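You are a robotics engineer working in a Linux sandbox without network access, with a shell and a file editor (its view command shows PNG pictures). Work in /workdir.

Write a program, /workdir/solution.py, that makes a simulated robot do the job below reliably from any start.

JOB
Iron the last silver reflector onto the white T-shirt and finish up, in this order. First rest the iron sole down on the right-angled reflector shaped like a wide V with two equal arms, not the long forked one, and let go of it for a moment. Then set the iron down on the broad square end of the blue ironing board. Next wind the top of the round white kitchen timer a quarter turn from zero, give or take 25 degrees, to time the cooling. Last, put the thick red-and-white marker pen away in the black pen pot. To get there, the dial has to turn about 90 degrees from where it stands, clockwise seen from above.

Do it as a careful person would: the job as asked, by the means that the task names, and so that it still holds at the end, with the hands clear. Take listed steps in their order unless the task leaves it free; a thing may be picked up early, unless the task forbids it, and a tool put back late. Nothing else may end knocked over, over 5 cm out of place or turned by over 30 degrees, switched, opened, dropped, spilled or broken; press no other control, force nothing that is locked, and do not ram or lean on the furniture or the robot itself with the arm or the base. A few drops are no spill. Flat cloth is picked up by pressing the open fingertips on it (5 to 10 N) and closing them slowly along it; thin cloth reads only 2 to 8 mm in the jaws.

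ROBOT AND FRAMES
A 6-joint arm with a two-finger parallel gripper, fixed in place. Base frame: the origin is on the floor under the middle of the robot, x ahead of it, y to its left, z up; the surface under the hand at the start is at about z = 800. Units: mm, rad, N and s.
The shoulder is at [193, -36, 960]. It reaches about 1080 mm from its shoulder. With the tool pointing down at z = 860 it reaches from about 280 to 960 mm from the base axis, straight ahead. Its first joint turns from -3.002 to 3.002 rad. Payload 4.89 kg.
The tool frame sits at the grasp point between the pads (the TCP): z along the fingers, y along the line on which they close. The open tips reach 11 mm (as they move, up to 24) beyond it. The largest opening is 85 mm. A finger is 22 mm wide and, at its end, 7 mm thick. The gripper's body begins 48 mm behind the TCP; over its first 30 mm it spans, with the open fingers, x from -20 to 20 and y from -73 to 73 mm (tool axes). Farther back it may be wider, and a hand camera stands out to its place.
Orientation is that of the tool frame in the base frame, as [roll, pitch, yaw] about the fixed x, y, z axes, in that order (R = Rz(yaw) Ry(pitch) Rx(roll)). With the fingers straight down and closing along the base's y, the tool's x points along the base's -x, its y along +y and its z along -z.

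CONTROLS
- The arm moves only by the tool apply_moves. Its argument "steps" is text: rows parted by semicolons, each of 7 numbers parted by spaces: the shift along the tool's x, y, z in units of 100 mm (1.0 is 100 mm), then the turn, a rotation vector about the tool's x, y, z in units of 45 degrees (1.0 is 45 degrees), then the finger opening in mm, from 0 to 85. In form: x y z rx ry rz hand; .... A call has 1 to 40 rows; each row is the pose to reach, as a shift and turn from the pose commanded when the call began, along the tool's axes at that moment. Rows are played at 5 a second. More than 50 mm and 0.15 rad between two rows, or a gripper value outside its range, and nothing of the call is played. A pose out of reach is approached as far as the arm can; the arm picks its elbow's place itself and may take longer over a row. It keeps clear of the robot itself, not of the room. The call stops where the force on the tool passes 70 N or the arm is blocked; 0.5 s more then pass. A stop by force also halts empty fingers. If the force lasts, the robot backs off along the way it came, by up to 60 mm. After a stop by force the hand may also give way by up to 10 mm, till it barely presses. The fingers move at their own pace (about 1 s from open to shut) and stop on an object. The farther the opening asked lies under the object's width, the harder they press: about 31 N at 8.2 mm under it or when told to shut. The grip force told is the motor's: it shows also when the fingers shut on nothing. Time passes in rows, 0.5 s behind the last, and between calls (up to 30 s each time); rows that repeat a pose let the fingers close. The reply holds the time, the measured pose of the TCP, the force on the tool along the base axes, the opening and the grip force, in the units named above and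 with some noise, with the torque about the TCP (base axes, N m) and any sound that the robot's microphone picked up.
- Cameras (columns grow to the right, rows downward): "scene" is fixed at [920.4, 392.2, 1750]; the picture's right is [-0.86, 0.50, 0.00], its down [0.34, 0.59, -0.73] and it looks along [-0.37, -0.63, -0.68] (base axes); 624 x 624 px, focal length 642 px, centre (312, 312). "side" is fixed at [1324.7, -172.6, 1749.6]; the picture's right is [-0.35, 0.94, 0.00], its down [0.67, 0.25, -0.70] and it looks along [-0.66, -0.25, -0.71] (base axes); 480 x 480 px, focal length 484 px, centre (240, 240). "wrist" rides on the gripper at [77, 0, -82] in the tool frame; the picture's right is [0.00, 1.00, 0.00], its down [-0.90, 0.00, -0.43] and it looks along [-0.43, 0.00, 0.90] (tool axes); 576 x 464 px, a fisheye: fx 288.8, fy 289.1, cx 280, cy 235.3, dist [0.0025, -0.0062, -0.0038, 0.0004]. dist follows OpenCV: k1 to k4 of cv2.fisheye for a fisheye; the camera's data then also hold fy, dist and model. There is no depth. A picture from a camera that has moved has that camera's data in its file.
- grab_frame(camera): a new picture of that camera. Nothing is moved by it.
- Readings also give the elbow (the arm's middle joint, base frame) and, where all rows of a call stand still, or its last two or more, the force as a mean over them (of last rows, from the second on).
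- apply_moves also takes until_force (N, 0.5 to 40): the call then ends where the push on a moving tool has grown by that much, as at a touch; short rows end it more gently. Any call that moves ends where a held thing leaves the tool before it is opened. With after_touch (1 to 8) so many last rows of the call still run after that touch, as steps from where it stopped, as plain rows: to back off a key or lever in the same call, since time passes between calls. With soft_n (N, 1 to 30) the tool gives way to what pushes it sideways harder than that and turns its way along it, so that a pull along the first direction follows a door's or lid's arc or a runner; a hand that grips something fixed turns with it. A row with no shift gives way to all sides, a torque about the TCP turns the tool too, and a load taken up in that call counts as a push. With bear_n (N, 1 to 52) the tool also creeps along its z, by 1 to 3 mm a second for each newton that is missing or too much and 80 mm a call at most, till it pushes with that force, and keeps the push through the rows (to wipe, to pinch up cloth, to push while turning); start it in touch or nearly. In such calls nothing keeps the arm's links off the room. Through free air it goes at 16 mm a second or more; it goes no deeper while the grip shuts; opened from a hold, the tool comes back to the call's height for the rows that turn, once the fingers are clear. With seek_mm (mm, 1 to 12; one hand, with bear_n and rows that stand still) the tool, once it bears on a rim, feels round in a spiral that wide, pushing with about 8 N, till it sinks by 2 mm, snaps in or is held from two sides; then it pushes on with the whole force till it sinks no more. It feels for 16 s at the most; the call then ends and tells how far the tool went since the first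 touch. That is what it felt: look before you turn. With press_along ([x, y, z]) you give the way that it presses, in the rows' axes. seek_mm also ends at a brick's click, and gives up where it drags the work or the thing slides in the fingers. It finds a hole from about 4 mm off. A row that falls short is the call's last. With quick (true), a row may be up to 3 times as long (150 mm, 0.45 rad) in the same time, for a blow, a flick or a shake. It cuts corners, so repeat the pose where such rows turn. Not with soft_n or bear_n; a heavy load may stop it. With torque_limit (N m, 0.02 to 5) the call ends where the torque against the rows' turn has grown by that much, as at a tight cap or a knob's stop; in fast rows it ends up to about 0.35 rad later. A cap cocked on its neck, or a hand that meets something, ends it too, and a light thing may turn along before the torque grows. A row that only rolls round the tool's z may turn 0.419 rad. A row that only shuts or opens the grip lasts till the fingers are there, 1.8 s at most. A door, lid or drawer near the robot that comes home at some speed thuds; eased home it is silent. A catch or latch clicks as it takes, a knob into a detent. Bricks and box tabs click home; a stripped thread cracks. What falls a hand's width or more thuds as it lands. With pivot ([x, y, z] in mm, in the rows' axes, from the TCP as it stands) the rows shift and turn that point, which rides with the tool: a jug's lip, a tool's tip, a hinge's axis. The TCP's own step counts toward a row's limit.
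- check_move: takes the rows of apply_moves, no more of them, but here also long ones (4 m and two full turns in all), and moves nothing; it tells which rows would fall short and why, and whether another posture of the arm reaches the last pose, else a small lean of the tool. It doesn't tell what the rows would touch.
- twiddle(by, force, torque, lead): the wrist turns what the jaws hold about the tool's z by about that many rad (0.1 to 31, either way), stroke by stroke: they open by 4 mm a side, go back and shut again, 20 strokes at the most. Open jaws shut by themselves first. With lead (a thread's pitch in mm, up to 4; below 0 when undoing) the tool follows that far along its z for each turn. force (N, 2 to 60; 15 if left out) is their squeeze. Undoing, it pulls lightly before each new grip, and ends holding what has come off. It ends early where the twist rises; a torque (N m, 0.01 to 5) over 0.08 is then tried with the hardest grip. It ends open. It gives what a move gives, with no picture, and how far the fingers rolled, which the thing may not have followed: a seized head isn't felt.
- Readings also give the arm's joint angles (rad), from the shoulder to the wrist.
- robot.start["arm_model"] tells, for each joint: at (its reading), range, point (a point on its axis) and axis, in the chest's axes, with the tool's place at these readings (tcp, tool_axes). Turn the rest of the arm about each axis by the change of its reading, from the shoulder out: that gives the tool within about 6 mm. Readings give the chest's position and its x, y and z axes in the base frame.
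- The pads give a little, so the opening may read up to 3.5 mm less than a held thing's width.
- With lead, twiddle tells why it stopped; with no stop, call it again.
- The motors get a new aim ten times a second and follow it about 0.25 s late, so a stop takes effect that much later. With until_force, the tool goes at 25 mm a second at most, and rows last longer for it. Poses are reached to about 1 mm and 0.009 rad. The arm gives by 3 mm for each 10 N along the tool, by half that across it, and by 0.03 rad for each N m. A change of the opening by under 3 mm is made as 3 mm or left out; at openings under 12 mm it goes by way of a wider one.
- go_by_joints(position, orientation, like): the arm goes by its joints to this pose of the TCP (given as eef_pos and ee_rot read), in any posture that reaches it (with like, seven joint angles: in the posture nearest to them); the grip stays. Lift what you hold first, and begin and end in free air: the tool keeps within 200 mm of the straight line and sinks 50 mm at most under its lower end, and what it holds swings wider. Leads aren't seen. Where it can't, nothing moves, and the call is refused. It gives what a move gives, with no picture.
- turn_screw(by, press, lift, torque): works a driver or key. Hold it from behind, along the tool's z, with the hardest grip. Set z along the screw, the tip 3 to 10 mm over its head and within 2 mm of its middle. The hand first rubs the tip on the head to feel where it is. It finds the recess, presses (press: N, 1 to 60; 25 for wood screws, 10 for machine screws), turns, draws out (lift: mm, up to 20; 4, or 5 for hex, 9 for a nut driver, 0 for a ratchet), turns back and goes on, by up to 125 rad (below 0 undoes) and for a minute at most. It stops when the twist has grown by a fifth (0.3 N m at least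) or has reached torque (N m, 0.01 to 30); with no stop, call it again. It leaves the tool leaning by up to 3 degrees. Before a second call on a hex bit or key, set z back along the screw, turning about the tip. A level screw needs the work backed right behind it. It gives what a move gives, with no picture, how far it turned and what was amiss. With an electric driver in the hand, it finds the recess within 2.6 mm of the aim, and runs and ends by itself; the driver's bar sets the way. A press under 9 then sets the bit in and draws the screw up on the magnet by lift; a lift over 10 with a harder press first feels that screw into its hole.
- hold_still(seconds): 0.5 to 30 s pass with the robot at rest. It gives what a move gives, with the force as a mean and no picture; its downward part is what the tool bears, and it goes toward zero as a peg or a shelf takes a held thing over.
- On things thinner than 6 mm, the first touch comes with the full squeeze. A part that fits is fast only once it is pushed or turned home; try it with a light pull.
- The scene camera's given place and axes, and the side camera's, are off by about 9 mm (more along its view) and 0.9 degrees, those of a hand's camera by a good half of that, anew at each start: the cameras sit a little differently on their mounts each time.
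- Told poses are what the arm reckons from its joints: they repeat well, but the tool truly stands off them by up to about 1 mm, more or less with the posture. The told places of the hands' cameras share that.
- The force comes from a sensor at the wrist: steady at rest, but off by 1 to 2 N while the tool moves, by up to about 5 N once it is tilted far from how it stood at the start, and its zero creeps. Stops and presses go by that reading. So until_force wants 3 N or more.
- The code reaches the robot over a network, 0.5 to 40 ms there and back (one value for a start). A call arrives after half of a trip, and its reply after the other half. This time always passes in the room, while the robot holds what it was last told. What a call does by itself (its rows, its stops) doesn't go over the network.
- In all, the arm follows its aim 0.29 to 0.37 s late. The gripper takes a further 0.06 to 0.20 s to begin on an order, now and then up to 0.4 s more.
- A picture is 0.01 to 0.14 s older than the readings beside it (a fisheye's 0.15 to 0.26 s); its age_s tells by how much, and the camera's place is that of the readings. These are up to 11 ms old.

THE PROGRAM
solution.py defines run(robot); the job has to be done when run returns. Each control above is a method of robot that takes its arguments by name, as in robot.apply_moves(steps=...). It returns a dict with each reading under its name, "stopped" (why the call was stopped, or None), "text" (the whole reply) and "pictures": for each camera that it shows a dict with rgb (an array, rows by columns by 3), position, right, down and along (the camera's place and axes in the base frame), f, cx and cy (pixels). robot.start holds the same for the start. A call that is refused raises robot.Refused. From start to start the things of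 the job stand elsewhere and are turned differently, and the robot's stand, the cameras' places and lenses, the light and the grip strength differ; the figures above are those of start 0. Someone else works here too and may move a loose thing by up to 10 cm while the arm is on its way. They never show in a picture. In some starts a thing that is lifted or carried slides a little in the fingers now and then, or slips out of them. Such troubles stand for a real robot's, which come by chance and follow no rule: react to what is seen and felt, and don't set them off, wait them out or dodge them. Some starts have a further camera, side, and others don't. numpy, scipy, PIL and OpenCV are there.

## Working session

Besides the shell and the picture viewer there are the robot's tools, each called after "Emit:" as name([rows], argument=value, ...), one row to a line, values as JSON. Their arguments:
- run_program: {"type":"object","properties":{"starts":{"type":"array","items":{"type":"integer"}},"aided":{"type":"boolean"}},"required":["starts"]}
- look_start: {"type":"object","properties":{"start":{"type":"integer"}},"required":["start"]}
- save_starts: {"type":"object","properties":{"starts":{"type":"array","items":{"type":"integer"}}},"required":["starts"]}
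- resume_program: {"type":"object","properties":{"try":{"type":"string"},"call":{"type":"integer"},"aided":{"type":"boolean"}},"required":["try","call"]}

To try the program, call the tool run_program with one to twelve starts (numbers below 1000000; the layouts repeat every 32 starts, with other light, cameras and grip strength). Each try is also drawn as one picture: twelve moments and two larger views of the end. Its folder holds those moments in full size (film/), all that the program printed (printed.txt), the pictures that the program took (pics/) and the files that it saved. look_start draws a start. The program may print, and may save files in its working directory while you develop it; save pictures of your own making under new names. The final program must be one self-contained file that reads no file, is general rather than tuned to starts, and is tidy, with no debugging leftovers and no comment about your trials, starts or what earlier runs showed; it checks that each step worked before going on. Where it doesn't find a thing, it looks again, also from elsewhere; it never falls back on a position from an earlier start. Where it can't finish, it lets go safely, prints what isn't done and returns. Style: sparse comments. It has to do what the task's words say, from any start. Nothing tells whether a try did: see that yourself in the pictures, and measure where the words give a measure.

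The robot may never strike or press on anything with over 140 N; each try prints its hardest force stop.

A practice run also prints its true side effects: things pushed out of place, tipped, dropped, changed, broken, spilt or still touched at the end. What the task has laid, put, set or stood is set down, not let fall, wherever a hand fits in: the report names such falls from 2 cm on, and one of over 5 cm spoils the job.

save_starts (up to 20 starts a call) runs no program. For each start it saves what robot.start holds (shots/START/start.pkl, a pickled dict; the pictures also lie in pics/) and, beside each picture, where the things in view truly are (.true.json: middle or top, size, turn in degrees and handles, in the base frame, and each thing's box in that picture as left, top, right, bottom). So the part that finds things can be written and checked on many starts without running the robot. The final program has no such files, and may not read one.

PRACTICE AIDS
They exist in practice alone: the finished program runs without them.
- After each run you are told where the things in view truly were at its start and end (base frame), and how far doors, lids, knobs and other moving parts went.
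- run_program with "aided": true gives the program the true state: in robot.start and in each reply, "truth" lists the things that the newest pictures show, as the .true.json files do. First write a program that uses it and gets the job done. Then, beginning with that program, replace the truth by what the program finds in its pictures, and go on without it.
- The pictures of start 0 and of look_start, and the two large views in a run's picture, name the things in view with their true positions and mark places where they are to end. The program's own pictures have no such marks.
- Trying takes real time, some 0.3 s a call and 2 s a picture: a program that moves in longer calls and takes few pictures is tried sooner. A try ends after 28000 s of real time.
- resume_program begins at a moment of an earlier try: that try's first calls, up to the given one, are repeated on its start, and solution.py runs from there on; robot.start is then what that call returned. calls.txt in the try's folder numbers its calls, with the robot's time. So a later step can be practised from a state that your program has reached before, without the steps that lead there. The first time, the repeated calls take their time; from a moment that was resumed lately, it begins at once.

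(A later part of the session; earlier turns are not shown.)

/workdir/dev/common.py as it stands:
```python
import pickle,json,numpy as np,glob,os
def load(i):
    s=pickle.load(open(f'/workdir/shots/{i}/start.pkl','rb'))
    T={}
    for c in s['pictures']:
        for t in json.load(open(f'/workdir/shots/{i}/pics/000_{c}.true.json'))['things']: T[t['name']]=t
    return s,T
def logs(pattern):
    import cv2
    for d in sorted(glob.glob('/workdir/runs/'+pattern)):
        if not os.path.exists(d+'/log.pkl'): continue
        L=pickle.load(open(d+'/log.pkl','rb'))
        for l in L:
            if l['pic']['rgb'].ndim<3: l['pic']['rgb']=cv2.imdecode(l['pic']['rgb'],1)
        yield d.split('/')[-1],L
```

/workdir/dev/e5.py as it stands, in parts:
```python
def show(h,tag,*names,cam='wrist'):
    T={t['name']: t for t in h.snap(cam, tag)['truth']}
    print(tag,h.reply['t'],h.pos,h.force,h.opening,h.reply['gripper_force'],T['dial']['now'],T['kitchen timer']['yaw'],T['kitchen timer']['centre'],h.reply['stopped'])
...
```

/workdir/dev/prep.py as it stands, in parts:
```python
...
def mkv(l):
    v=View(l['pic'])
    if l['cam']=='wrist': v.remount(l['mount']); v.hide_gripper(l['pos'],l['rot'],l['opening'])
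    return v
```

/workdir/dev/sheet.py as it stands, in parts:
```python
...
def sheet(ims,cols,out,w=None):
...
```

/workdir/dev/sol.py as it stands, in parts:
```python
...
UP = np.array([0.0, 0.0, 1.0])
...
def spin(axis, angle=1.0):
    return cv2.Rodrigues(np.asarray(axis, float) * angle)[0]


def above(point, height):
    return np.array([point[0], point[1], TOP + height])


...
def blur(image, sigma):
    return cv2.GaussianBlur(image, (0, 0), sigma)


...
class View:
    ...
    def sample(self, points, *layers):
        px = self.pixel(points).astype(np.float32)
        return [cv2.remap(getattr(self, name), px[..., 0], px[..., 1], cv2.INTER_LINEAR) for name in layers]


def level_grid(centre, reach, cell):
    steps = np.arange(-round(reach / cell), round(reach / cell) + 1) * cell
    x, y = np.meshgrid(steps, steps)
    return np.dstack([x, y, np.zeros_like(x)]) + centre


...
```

View /workdir/runs/015_start13/film.png

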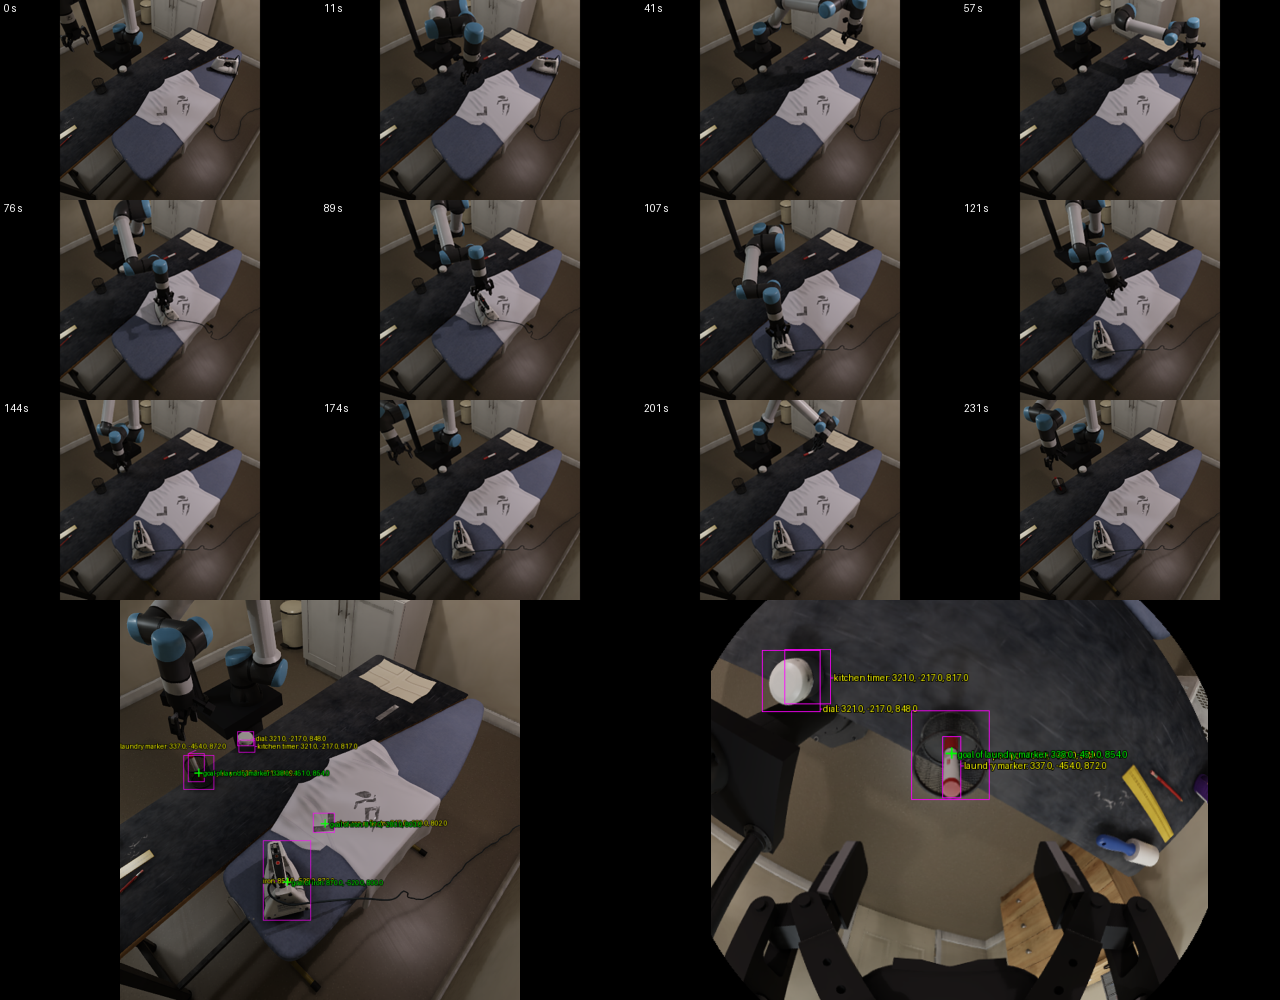

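```bash
cd /workdir && sed -n '/^plan the iron/,/^plan the timer/p' runs/015_start1/printed.txt | cut -c1-220 | head -70; ls runs/015_start1/pics | head -60 | tr '\n' ' '
```

```text
plan the iron 4.6 (0, 20, 0, -50, 66, 0)
#25 confirm iron 0.85 [1034. -226.] 10 err [-1.1 -1.3] -0
at handle t 127.3 [1011.9 -228.   914.6] F [ 1.4  8.3 21.2] T [-0.22, 0.52, -0.21] open 46.4 0.1 
#26 confirm iron 0.83 [1034. -227.] 10 err [-0.6 -1.9] 0
gripped roll 0.00 t 129.1 [1012.2 -229.5  913.8] F [ 2.87  4.18 19.66] T [-0.31, 0.52, -0.05] open 32.4 22.5 
SHORT of [ 997. -227.  953.] t 131.7 [ 997.8 -230.1  939.6] F [ -0.15  -0.96 -11.44] T [0.04, 0.04, 0.07] open 32.4 22.8 
Trouble: a move was cut short.
STOP t 134.4 [ 997.8 -230.   918.4] F [-0.3 -1.  -9. ] T [-0.13, 0.07, 0.13] open 32.4 22.7 stopped in row 11: the force on the tool changed by as much as was asked; the commanded pose now lies on the row's line, as far 
#27 inspect iron 0.80 [1018. -225.] 11 err [-0.9 -0.7] -0
plan the iron 2.8 (0, 15, -3, -20, 95, 2)
#28 confirm iron 0.87 [1019. -225.] 11 err [-0.5 -0.8] 0
at handle t 152.8 [ 997.  -229.5  912.7] F [-5.8  1.   7.7] T [0.03, -0.12, 0.03] open 47.2 0.1 
#29 confirm iron 0.84 [1018. -225.] 11 err [-0.6 -1. ] 0
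gripped roll 0.05 t 154.6 [ 998.  -229.1  912.8] F [-5.48  1.07  6.82] T [0.47, -0.05, 0.05] open 32.4 22.4 
lifted t 158.0 [ 982.  -225.4  948. ] F [ -0.03  -1.02 -11.62] T [0.11, -0.01, 0.03] open 32.4 22.9 
over t 164.7 [ 522.2 -648.1  951.9] F [ -0.04  -0.32 -12.83] T [-0.04, -0.04, -0.05] open 32.4 22.7 
      true iron [517.0, -627.0, 911.0] 106.0 1 [836.0, 985.0]
STOP t 168.4 [ 522.4 -648.4  914.7] F [-0.4 -0.6 -8.9] T [0.08, -0.15, -0.07] open 32.4 23.0 stopped in row 16: the force on the tool changed by as much as was asked; the commanded pose now lies on the row's line, as far
down t 171.0 [ 522.5 -648.5  914.4] F [-0.29 -0.34  1.7 ] T [0.23, 0.02, -0.01] open 32.4 22.5 
#31 inspect iron 0.91 [ 517. -625.] 105 err [-1.6  0. ] -1
plan the iron 0.2 (0, -5, 0, 0, 5, 0)
#32 confirm iron 0.90 [ 518. -626.] 106 err [-0.8 -0.7] -0
at handle t 193.3 [ 524.2 -646.8  909.2] F [ 4.  -0.5 11.3] T [-0.04, 0.04, 0.01] open 65.2 12.1 
#33 confirm iron 0.86 [ 506. -628.] 105 err [-0.2 -0.7] -1
gripped roll 0.00 t 199.4 [ 524.3 -646.8  908.9] F [ 3.56 -0.19 10.66] T [-0.01, 0.1, 0.02] open 65.2 12.2 
      true iron [506.0, -627.0, 874.0] 106.0 0 [801.0, 946.0]
Trouble: the fingers missed the iron's handle or caught its cord.
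#35 inspect iron 0.91 [ 505. -627.] 106 err [-1.6 -0.3] -0
plan the iron 1.5 (1, 20, 0, -20, -15, 0)
#36 confirm iron 0.92 [ 505. -627.] 106 err [-2.   0.3] 0
at handle t 226.0 [ 511.5 -648.1  909.7] F [ 5.7 -1.2 15.5] T [-0.1, 0.15, 0.08] open 63.2 13.2 
#37 confirm iron 0.75 [ 495. -633.] 108 err [ 0.2 -1.5] 1
gripped roll 0.00 t 232.1 [ 510.9 -648.2  908.3] F [ 3.77 -0.87 13.38] T [-0.01, 0.14, 0.06] open 64.1 12.8 
      true iron [494.0, -630.0, 874.0] 107.0 0 [801.0, 946.0]
Trouble: the fingers missed the iron's handle or caught its cord.
#39 inspect iron 0.91 [ 492. -630.] 107 err [-2.  -0.3] -0
plan the iron 3.1 (0, -5, 0, 0, 4, 0)
#40 confirm iron 0.91 [ 493. -631.] 107 err [-0.7 -1. ] 0
at handle t 253.2 [ 499.9 -652.2  910.7] F [ 4.7 -0.6 15. ] T [-0.1, 0.08, 0.05] open 62.5 13.8 
#41 confirm iron 0.87 [ 484. -632.] 105 err [-0.4  0.6] -1
gripped roll 0.00 t 259.4 [ 499.4 -651.9  909.1] F [ 4.95 -0.76 13.12] T [-0.05, 0.09, 0.04] open 63.5 13.3 
      true iron [483.0, -633.0, 874.0] 106.0 0 [801.0, 946.0]
Trouble: the fingers missed the iron's handle or caught its cord.
#43 inspect iron 0.92 [ 482. -633.] 106 err [-1.4 -0. ] -0
plan the iron 3.2 (1, 35, 0, -20, -15, 0)
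#44 confirm iron 0.92 [ 481. -633.] 106 err [-1.8 -0.1] 0
at handle t 285.6 [ 488.  -654.3  910.6] F [ 1.9 -0.3  2.8] T [0.28, 0.28, -0.07] open 46.4 0.0 
#45 confirm iron 0.76 [ 481. -632.] 107 err [-2.   1.3] 1
gripped roll 0.00 t 287.4 [ 487.7 -654.3  910.7] F [ 3.19 -0.05  2.73] T [0.31, 0.26, -0.05] open 32.8 22.8 
lifted t 289.9 [ 479.7 -641.5  952.1] F [ 2.82 -0.79 -9.08] T [0.4, 0.34, -0.06] open 32.8 22.7 
over t 293.1 [ 371.7 -851.7  953.1] F [ 2.72 -0.39 -9.28] T [0.3, 0.23, -0.05] open 32.8 23.0 
      true iron [372.0, -839.0, 909.0] 90.0 13 [813.0, 1005.0]
STOP t 297.4 [ 371.5 -851.4  910.2] F [ 1.2 -1.1 -5.5] T [0.26, 0.13, -0.04] open 32.8 22.8 stopped in row 17: the force on the tool changed by as much as was asked; the commanded pose now lies on the row's line, as far 
down t 301.2 [ 371.  -851.6  909.5] F [-1.88  0.04  6.17] T [0.26, 0.05, -0.09] open 32.8 22.3 
#47 inspect iron 0.92 [ 369. -829.] 90 err [-2.7 -0.2] -0
#48 inspect chevron reflector 0.95 [ 519. -635.] -45 err [-0.8 -1.7] -0
#49 inspect dial 0.93 [ 555. -249.] 3 err [-0.6 -0.9] 0
#50 side dial 0.83 [ 562. -236.] 6 err [ 5.6 11.9] 0
pointer -116 0.0 -60
#51 side dial 0.59 [ 569. -251.] 7 err [12.6 -2.9] 0
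pointer -196 0.0 -60
#52 side dial 0.52 [ 556. -243.] 3 err [0.1 5.3] 0
pointer -276 0.0 -60
#53 side dial 0.73 [ 541. -250.] 11 err [-14.6  -2.5] 0
pointer 4 0.28 -21
plan the timer 0.0 
000_scene.json 000_scene.png 000_side.json 000_side.png 000_wrist.json 000_wrist.png 001_scene.json 001_scene.png 002_side.json 002_side.png 006_wrist.json 006_wrist.png 010_wrist.json 010_wrist.png 013_wrist.json 013_wrist.png 017_wrist.json 017_wrist.png 020_wrist.json 020_wrist.png 026_wrist.json 026_wrist.png 030_wrist.json 030_wrist.png 033_wrist.json 033_wrist.png 037_wrist.json 037_wrist.png 040_wrist.json 040_wrist.png 044_wrist.json 044_wrist.png 047_wrist.json 047_wrist.png 051_wrist.json 051_wrist.png 054_wrist.json 054_wrist.png 058_wrist.json 058_wrist.png 061_wrist.json 061_wrist.png 065_wrist.json 065_wrist.png 068_wrist.json 068_wrist.png 072_wrist.json 072_wrist.png 073_scene.json 073_scene.png 074_side.json 074_side.png 079_wrist.json 079_wrist.png 084_wrist.json 084_wrist.png 089_wrist.json 089_wrist.png 102_wrist.json 102_wrist.png 
```

```bash
cd /workdir && for s in 10 12 7 9; do echo == $s; grep -E "^at handle|^gripped roll|SHORT|^STOP.*blocked|^lifted t" runs/015_start$s/printed.txt | cut -c1-170; done; cat dev/prep.py dev/sheet.py | head -80
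```

```text
== 10
at handle t 63.0 [ 863.9 -327.1  910.5] F [2.  0.4 4.4] T [0.16, 0.1, -0.05] open 46.7 1.0 
gripped roll 0.00 t 65.0 [ 863.7 -327.7  910.8] F [1.33 0.47 4.3 ] T [-0.12, 0.08, -0.16] open 32.4 25.7 
lifted t 67.7 [ 849.  -320.9  950. ] F [  0.62  -0.54 -11.8 ] T [0.12, 0.16, -0.03] open 32.4 25.8 
at handle t 100.3 [ 529.1 -721.   908.5] F [-0.2 -2.7 14.7] T [0.08, -0.15, -0.03] open 66.7 15.1 
gripped roll 0.00 t 106.5 [ 528.8 -720.8  907.5] F [-1.29 -2.97 13.44] T [0.02, -0.16, -0.03] open 67.2 14.1 
at handle t 122.3 [ 540.3 -714.7  913.9] F [-3.  -2.1 17.6] T [-0.36, 0.01, -0.05] open 52.0 9.4 
gripped roll 0.00 t 128.5 [ 542.7 -713.4  915.5] F [ 2.29  0.72 18.99] T [-0.56, 0.35, -0.04] open 34.5 25.8 
at handle t 143.6 [ 541.2 -717.4  913.1] F [-2.9 -1.8 10.2] T [-0.16, 0.24, 0.01] open 47.6 2.7 
gripped roll 0.00 t 149.7 [ 541.7 -717.   914.1] F [-1.31 -0.42 12.24] T [-0.16, 0.32, 0.0] open 36.8 25.8 
lifted t 152.2 [ 533.6 -705.9  942.6] F [  0.11  -0.03 -10.98] T [-0.02, 0.0, -0.08] open 36.8 25.4 
lifted t 251.8 [ 570.7 -135.   865.1] F [ 1.  -0.5  1.1] T [0.01, 0.02, 0.04] open 16.8 26.5 
== 12
at handle t 59.5 [ 872.8 -352.1  911.8] F [ 2.5 -0.3 10. ] T [-0.21, 0.02, -0.02] open 47.9 1.7 
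gripped roll 0.05 t 65.6 [ 872.4 -352.6  912.2] F [ 2.05 -0.53 10.34] T [-0.2, 0.1, -0.07] open 36.9 29.6 
at handle t 88.6 [ 872.3 -348.7  911.7] F [0.  0.3 4.6] T [-0.21, -0.13, 0.03] open 50.2 1.2 
gripped roll 0.16 t 94.7 [ 873.  -349.3  912.8] F [ 2.94 -0.48  5.43] T [-0.23, -0.16, 0.08] open 37.6 29.3 
at handle t 118.7 [ 869.8 -351.1  911.9] F [ 0.3 -1.8  6.9] T [-0.1, -0.13, -0.02] open 47.9 1.7 
gripped roll 0.05 t 124.8 [ 869.9 -350.9  912.7] F [-1.66 -0.67  7.23] T [-0.26, -0.22, -0.06] open 36.9 29.5 
lifted t 127.2 [ 856.9 -343.3  944.7] F [  0.99  -0.94 -11.83] T [-0.07, -0.08, 0.01] open 36.5 29.6 
at handle t 166.7 [ 525.2 -717.7  911.6] F [-0.9  0.2  0.6] T [0.0, -0.09, 0.02] open 46.4 0.1 
gripped roll 0.00 t 168.4 [ 525.3 -717.4  910.7] F [-1.16 -0.05  0.67] T [0.02, -0.15, 0.05] open 32.3 29.6 
lifted t 170.8 [ 518.7 -706.6  952.6] F [  0.05  -0.46 -11.79] T [0.0, -0.13, 0.02] open 32.3 29.7 
lifted t 304.3 [ 493.  -153.2  865. ] F [2.  0.6 0. ] T [-0.12, 0.21, 0.19] open 16.7 30.3 
== 7
at handle t 67.3 [ 974.7 -241.9  910.9] F [4.2 5.8 8.2] T [-0.17, 0.49, -0.16] open 48.5 0.1 
gripped roll 0.10 t 69.3 [ 974.1 -242.5  910.8] F [3.44 4.64 7.89] T [-0.13, 0.63, 0.0] open 32.4 21.5 
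lifted t 71.7 [ 959.8 -241.3  947.3] F [  0.87  -0.53 -11.28] T [0.08, 0.26, 0.02] open 32.4 21.9 
at handle t 114.5 [ 378.5 -791.3  912.5] F [ 5.5 -0.3 11.9] T [-0.14, -0.03, -0.01] open 48.5 3.9 
gripped roll 0.00 t 120.6 [ 376.7 -790.6  912.6] F [ 1.89  0.59 12.84] T [-0.18, -0.05, -0.07] open 37.2 22.0 
at handle t 135.1 [ 373.5 -789.8  910.7] F [1.5 0.1 0.6] T [0.05, 0.17, -0.07] open 46.3 0.0 
gripped roll 0.00 t 137.1 [ 373.9 -790.8  910.2] F [2.93 0.44 0.51] T [0.03, 0.14, -0.06] open 32.9 21.9 
lifted t 139.7 [ 367.4 -776.6  952.9] F [  1.86  -0.6  -11.8 ] T [0.14, 0.13, -0.05] open 32.9 21.7 
lifted t 239.0 [ 470.7 -308.   865.4] F [-2.7  1.8 -0.5] T [-0.15, -0.3, 0.04] open 16.8 21.9 
== 9
at handle t 125.8 [1027.7 -241.3  914. ] F [ 5.8 11.8 19.6] T [-0.54, 0.7, -0.24] open 50.3 0.0 
gripped roll 0.21 t 127.7 [1026.9 -244.8  913.1] F [ 5.43  7.41 18.32] T [-0.67, 0.74, -0.08] open 34.0 39.6 
SHORT of [1013. -241.  953.] t 130.2 [1013.4 -244.5  939.6] F [  0.23  -0.32 -11.73] T [0.0, 0.08, 0.01] open 33.7 39.6 
at handle t 150.1 [1010.2 -245.3  912.7] F [-5.6  1.3  6.5] T [-0.05, -0.13, -0.01] open 50.7 0.2 
gripped roll 0.21 t 152.0 [1010.6 -245.1  912.6] F [-4.99  0.86  6.51] T [0.45, -0.22, 0.15] open 33.7 39.6 
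lifted t 154.5 [ 995.3 -241.8  947.7] F [  0.1   -0.38 -12.19] T [0.0, 0.03, 0.02] open 33.7 39.8 
at handle t 189.5 [ 529.2 -649.4  914.3] F [ 4.6 -1.  28.7] T [-0.05, -0.01, 0.04] open 60.5 31.0 
gripped roll 0.00 t 195.7 [ 529.1 -649.5  911.7] F [ 4.04 -1.43 25.57] T [-0.14, 0.03, 0.17] open 60.9 30.9 
at handle t 216.4 [ 518.  -652.2  914.6] F [ 5.2  2.  28.8] T [-0.2, 0.04, 0.03] open 58.8 31.3 
gripped roll 0.00 t 222.6 [ 517.9 -652.2  914.5] F [ 5.25  2.03 28.67] T [-0.16, 0.04, 0.03] open 58.5 31.2 
at handle t 243.8 [ 509.8 -657.1  917.8] F [ 4.6  2.4 31.6] T [-0.31, -0.16, 0.01] open 54.1 26.6 
gripped roll 0.00 t 250.7 [ 509.5 -657.1  917.8] F [ 4.51  2.26 31.54] T [-0.25, -0.35, 0.0] open 53.0 33.8 
at handle t 270.9 [ 505.7 -658.8  911. ] F [0.  1.  0.2] T [-0.13, -0.01, 0.08] open 52.0 0.2 
gripped roll 0.26 t 272.9 [ 506.4 -659.5  910.9] F [-0.26  1.15 -0.35] T [-0.28, -0.06, 0.09] open 34.3 39.2 
lifted t 275.5 [ 497.4 -645.2  953.3] F [  0.69   0.52 -12.45] T [-0.16, -0.02, 0.0] open 34.3 40.2 
lifted t 388.2 [ 517.5 -232.1  864.7] F [-0.1  1.2 -1.1] T [-0.21, 0.02, 0.08] open 16.7 40.0 
import sys; sys.path.insert(0,'/workdir/dev')
from common import *; from sol import *; from sheet import sheet
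def board_of(T):
    e=T['ironing board square end']; return Spot(1,np.array(e['top']),np.radians(e['yaw']))
def data(pattern='009*'):
    f='/workdir/dev/cal.pkl'; C=pickle.load(open(f,'rb')) if os.path.exists(f) else {}
    for n,L in logs(pattern):
        def mk(l,err):
            v=View(l['pic'])
            if l['cam']=='wrist': v.remount(err); v.hide_gripper(l['pos'],l['rot'],l['opening'])
            return v
        if n not in C:
            b=board_of(L[-1]['T'])
            C[n]=mount_error([mk(l,np.zeros(6)) for l in L if l['tag']=='survey'],b.pos+spin(UP,b.yaw)@[-400,-300,0]); pickle.dump(C,open(f,'wb'))
        for l in L: l['v']=mk(l,C[n])
        yield n,L,L[-1]['T']
def grid(im,x0,y0,S,step):
    im=np.ascontiguousarray(im[...,::-1].clip(0,255).astype(np.uint8))
    for a in range(-1500,1500,step):
        x=int((a-x0)*S); cv2.line(im,(x,0),(x,im.shape[0]),(0,130,0),1); cv2.putText(im,str(a),(x+2,12),0,.4,(0,255,255))
        y=int((y0-a)*S); cv2.line(im,(0,y),(im.shape[1],y),(0,130,0),1); cv2.putText(im,str(a),(2,y-2),0,.4,(0,255,255))
    return im
def runs(pattern):
    for n,L in logs(pattern):
        yield n,L
def mkv(l):
    v=View(l['pic'])
    if l['cam']=='wrist': v.remount(l['mount']); v.hide_gripper(l['pos'],l['rot'],l['opening'])
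    return v
import sys,cv2,numpy as np
def sheet(ims,cols,out,w=None):
    if w: ims=[cv2.resize(i,(w,int(w*i.shape[0]/i.shape[1])),interpolation=cv2.INTER_AREA if w<i.shape[1] else cv2.INTER_CUBIC) for i in ims]
    H=max(i.shape[0] for i in ims);W=max(i.shape[1] for i in ims)
    rows=(len(ims)+cols-1)//cols
    S=np.zeros((rows*H,cols*W,3),np.uint8)
    for k,i in enumerate(ims):
        if i.ndim==2:i=cv2.cvtColor(i,cv2.COLOR_GRAY2BGR)
        S[k//cols*H:k//cols*H+i.shape[0],k%cols*W:k%cols*W+i.shape[1]]=i
    cv2.imwrite(out,S)
if __name__=='__main__':
    out,cols,w=sys.argv[1],int(sys.argv[2]),int(sys.argv[3])
    ims=[]
    for f in sys.argv[4:]:
        i=cv2.imread(f); cv2.putText(i,f[-32:],(4,16),0,.55,(0,255,255),1); ims.append(i)
    sheet(ims,cols,out,w)
```

```bash
cd /workdir/dev && cat > show.py <<'E'
import sys,pickle,cv2,numpy as np
sys.path.insert(0,'/workdir/dev')
from sheet import sheet
# show.py out cols width run:idx,idx ...
out,cols,w=sys.argv[1],int(sys.argv[2]),int(sys.argv[3]); ims=[]
import glob
for a in sys.argv[4:]:
    r,ix=a.split(':'); L=pickle.load(open('/workdir/runs/%s/log.pkl'%r,'rb'))
    for i in ix.split(','):
        l=L[int(i)-1]; im=cv2.imdecode(l['pic']['rgb'],1)[...,::-1].copy()
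        im=np.uint8(255*(im/255.)**0.65)
        cv2.putText(im,r+' #'+i,(4,16),0,.6,(0,255,255),1); ims.append(im)
sheet(ims,cols,out,w)
E
python show.py /tmp/a.png 3 560 015_start1:31,32,33,45 015_start9:33,34 015_start12:10,11 015_start10:14
```

```text
(no output)
```

View /tmp/a.png

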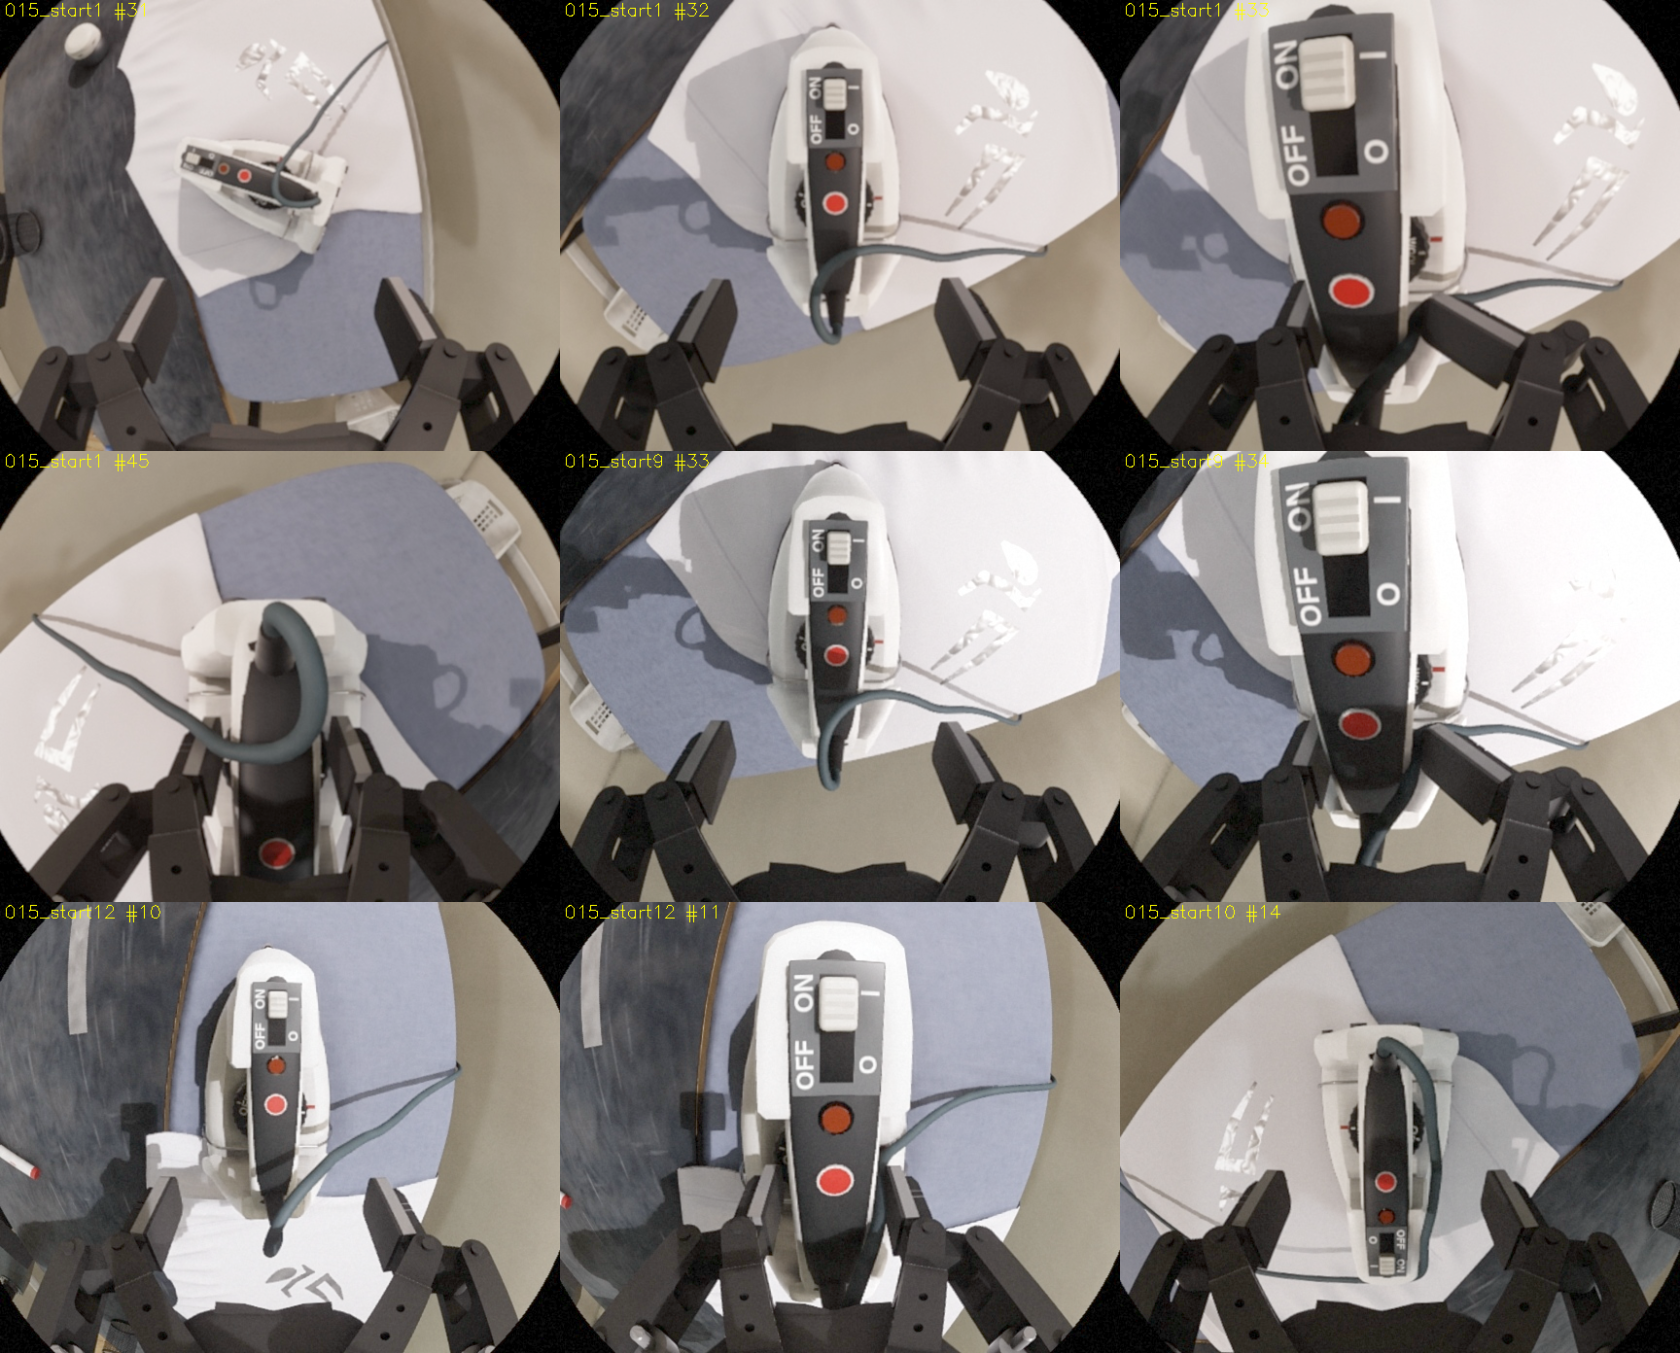

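```bash
cd /workdir/dev && cat common.py | head -40; ls ../runs | tr '\n' ' '; cat > cord1.py <<'E'
from prep import *
import glob
seen={}
for f in sorted(glob.glob('/workdir/runs/01[0-9]*/log.pkl'))[::-1]:
    n=f.split('/')[-2]; s=int(n.split('start')[1])
    if s in seen: continue
    try: L=pickle.load(open(f,'rb'))
    except Exception as e: continue
    c=[l for l in L if l['tag']=='inspect iron' and l.get('spot',(0,))[0]>.58]
    if not c: continue
    l=c[0]; l['pic']['rgb']=cv2.imdecode(l['pic']['rgb'],1); v=mkv(l)
    g=level_grid(above(l['spot'][1],70),330,1.6)[::-1]
    im=v.sample(g,'rgb')[0][...,::-1]; im=np.uint8(255*(im.clip(0,255)/255)**.7).copy()
    cv2.putText(im,'%d yaw %d'%(s,np.degrees(l['spot'][2])),(4,18),0,.6,(0,255,255),2)
    seen[s]=im
sheet([seen[k] for k in sorted(seen)],5,'/tmp/a.png',370)
E
python cord1.py
```

```text
import pickle,json,numpy as np,glob,os
def load(i):
    s=pickle.load(open(f'/workdir/shots/{i}/start.pkl','rb'))
    T={}
    for c in s['pictures']:
        for t in json.load(open(f'/workdir/shots/{i}/pics/000_{c}.true.json'))['things']: T[t['name']]=t
    return s,T
def logs(pattern):
    import cv2
    for d in sorted(glob.glob('/workdir/runs/'+pattern)):
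        if not os.path.exists(d+'/log.pkl'): continue
        L=pickle.load(open(d+'/log.pkl','rb'))
        for l in L:
            if l['pic']['rgb'].ndim<3: l['pic']['rgb']=cv2.imdecode(l['pic']['rgb'],1)
        yield d.split('/')[-1],L
003_start0 004_start0 005_start0 005_start18 006_start0 007_start18 007_start5 008_start5 009_start1 009_start15 009_start21 009_start23 009_start3 009_start30 009_start7 009_start9 010_start0 010_start18 010_start3 011_start0 011_start1 011_start2 011_start4 011_start5 011_start6 011_start7 011_start8 012_start3 013_start1 013_start14 013_start19 013_start21 013_start6 013_start7 014_start1 014_start7 015_start1 015_start10 015_start11 015_start12 015_start13 015_start15 015_start7 015_start9 
```

View /tmp/a.png

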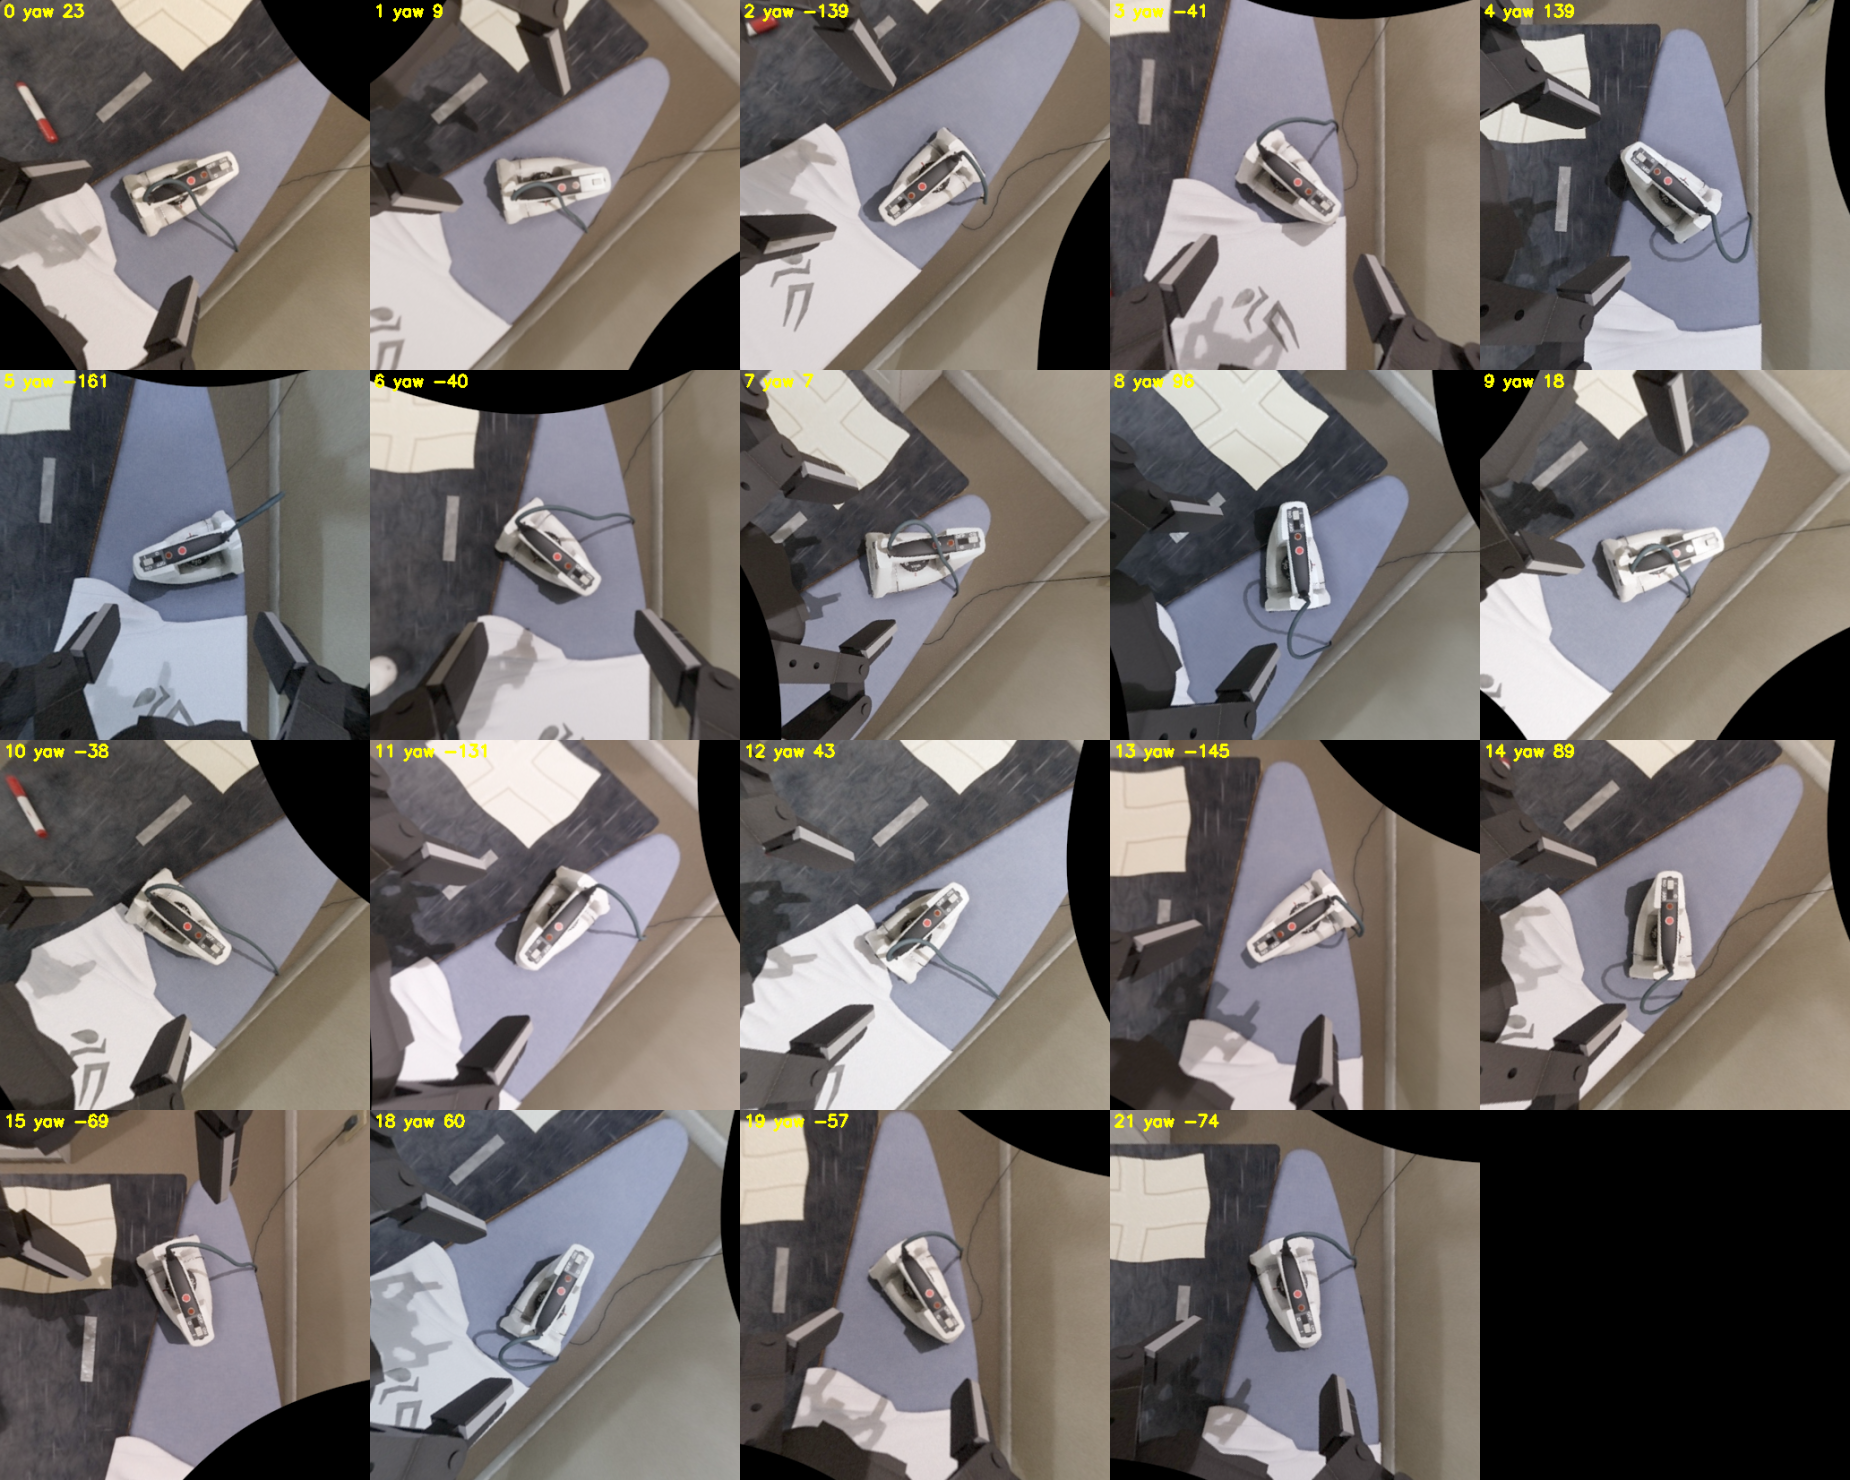

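```bash
cd /workdir/dev && cat > cord2.py <<'E'
from prep import *
ims=[]
for r,ix in [('015_start1',(24,25,32)),('015_start9',(25,26,33)),('015_start12',(9,10)),('015_start7',(11,12,16)),('015_start10',(10,))]+[('011_start5',None),('011_start8',None),('011_start0',None)]:
    L=pickle.load(open('/workdir/runs/%s/log.pkl'%r,'rb'))
    if ix is None: ix=[k+1 for k,l in enumerate(L) if l['tag']=='confirm iron'][:1]
    for i in ix:
        l=L[i-1]; l['pic']['rgb']=cv2.imdecode(l['pic']['rgb'],1); v=mkv(l)
        grey=v.rgb.mean(2); low,high=np.percentile(grey,[95,99])
        white=np.median(v.rgb[(grey>=low)&(grey<=high)],axis=0)+1
        R,G,B=np.moveaxis(blur(v.rgb,1)/np.clip(white/white.mean(),.85,1.15),2,0)
        teal=(G-R-0.5*np.abs(B-G))/(G+25)
        a=np.uint8(255*(v.rgb[...,::-1]/255)**.7); t=np.uint8(np.clip(teal/0.2,0,1)*255)
        ims+= [a[60:420,100:460],t[60:420,100:460]]
sheet(ims,6,'/tmp/a.png',310)
E
python cord2.py
```

```text
(no output)
```

View /tmp/a.png

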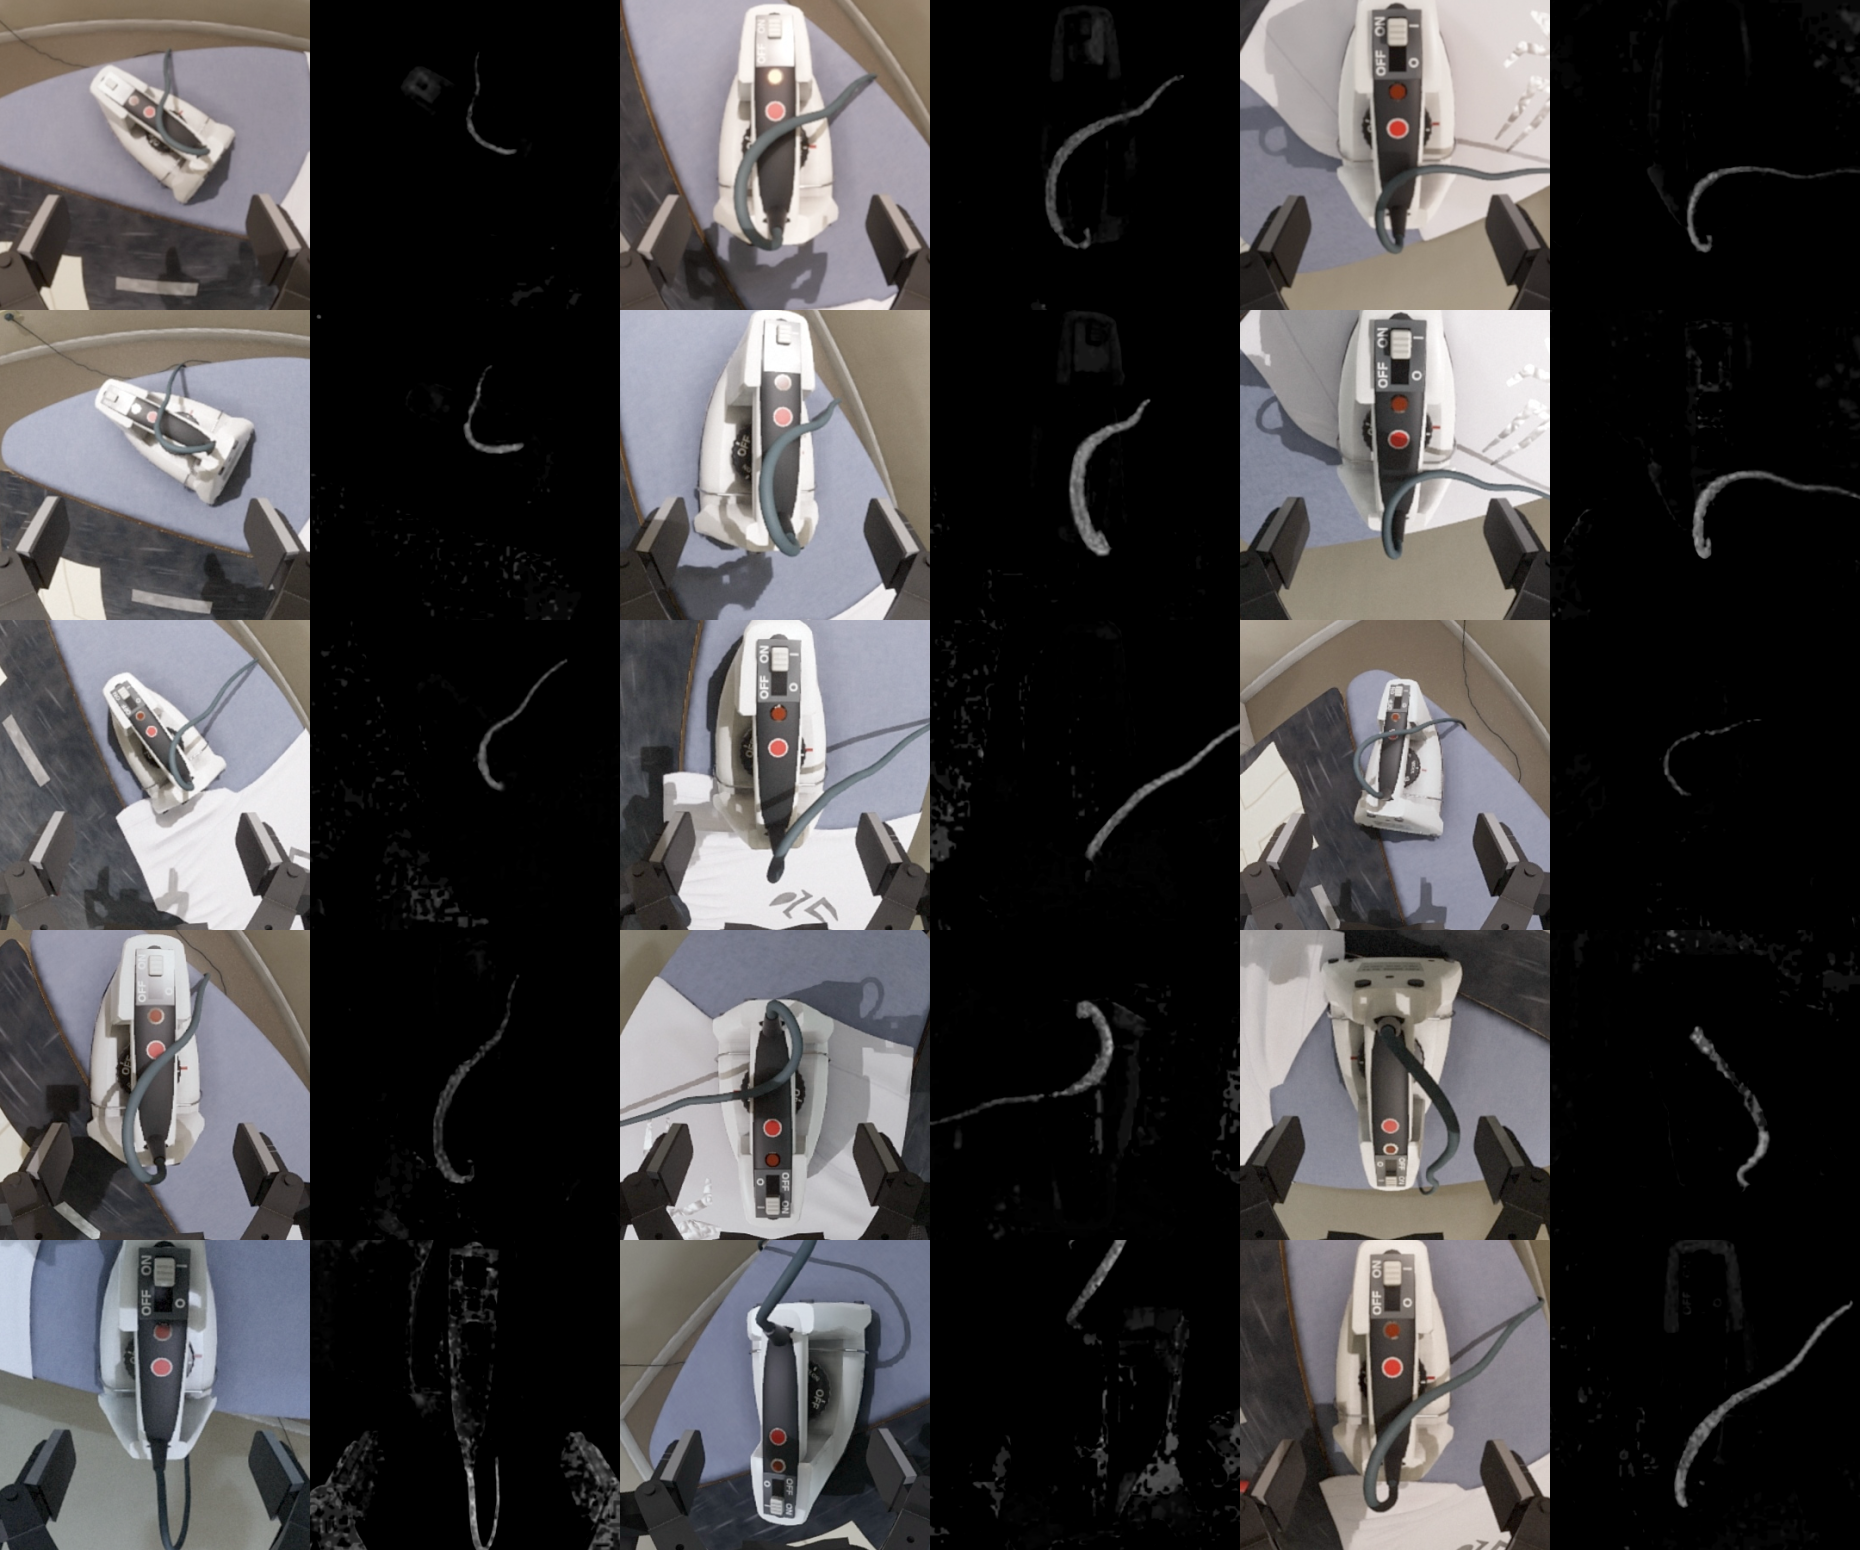

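```bash
cd /workdir/dev && cat > cord3.py <<'E'
from prep import *
import glob
def teal(v):
    grey=v.rgb.mean(2); low,high=np.percentile(grey,[95,99])
    white=np.median(v.rgb[(grey>=low)&(grey<=high)],axis=0)+1
    R,G,B=np.moveaxis(blur(v.rgb,1)/np.clip(white/white.mean(),.85,1.15),2,0)
    v.teal=(np.clip(((G-R-0.5*np.abs(B-G))/(G+25)-.015)/.03,0,1)*v.clear).astype(np.float32)
ims=[]
for r in ['015_start1','015_start9','015_start12','015_start7','015_start10','011_start0','011_start5','011_start8']:
    L=pickle.load(open('/workdir/runs/%s/log.pkl'%r,'rb'))
    ix=[k for k in range(1,len(L)) if L[k]['tag']=='confirm iron' and L[k-1]['tag']=='inspect iron']
    ix=ix[:1]+[k for k in ix if L[k]['spot'][1][1]<L[ix[0]]['spot'][1][1]-200][:1]*(r<'015_start12' and r>'015' or r>'015_start2')
    for k in ix:
        vs=[]
        for l in L[k-1:k+1]:
            l['pic']['rgb']=cv2.imdecode(l['pic']['rgb'],1); v=mkv(l); teal(v); vs.append(v)
        _,pos,yaw=L[k]['spot']
        g=level_grid(np.zeros(3),130,1.5)[::-1]@spin(UP,yaw).T
        zs=np.arange(70,200,3)
        vol=np.array([np.minimum(*[v.sample(g+above(pos,z),'teal')[0] for v in vs]) for z in zs])
        m=vol.max(0); h=(vol*zs[:,None,None]).sum(0)/(vol.sum(0)+1e-6)
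        im=cv2.applyColorMap(np.uint8(np.clip((h-70)/130,0,1)*255),cv2.COLORMAP_JET)*m[...,None]
        base=vs[0].sample(g+above(pos,126),'rgb')[0][...,::-1]*.5
        im=cv2.resize(np.uint8(base*(1-m[...,None])+im),None,fx=2.5,fy=2.5); S=2.5/1.5; c=im.shape[0]/2
        for sy in (1,-1): cv2.rectangle(im,(int(c-33*S),int(c+sy*23*S)),(int(c-11*S),int(c+sy*31*S)),(255,255,255),1)
        cv2.putText(im,'%s #%d'%(r,k+1),(4,18),0,.6,(0,255,255),2); ims.append(im)
bar=cv2.applyColorMap(np.tile(np.linspace(0,255,430).astype(np.uint8),(60,1)),cv2.COLORMAP_JET)
for z in range(70,200,20): cv2.putText(bar,str(z),(int((z-70)/130*430),30),0,.5,(0,0,0),2)
sheet(ims+[bar],5,'/tmp/a.png',370)
E
python cord3.py
```

```text
(no output)
```

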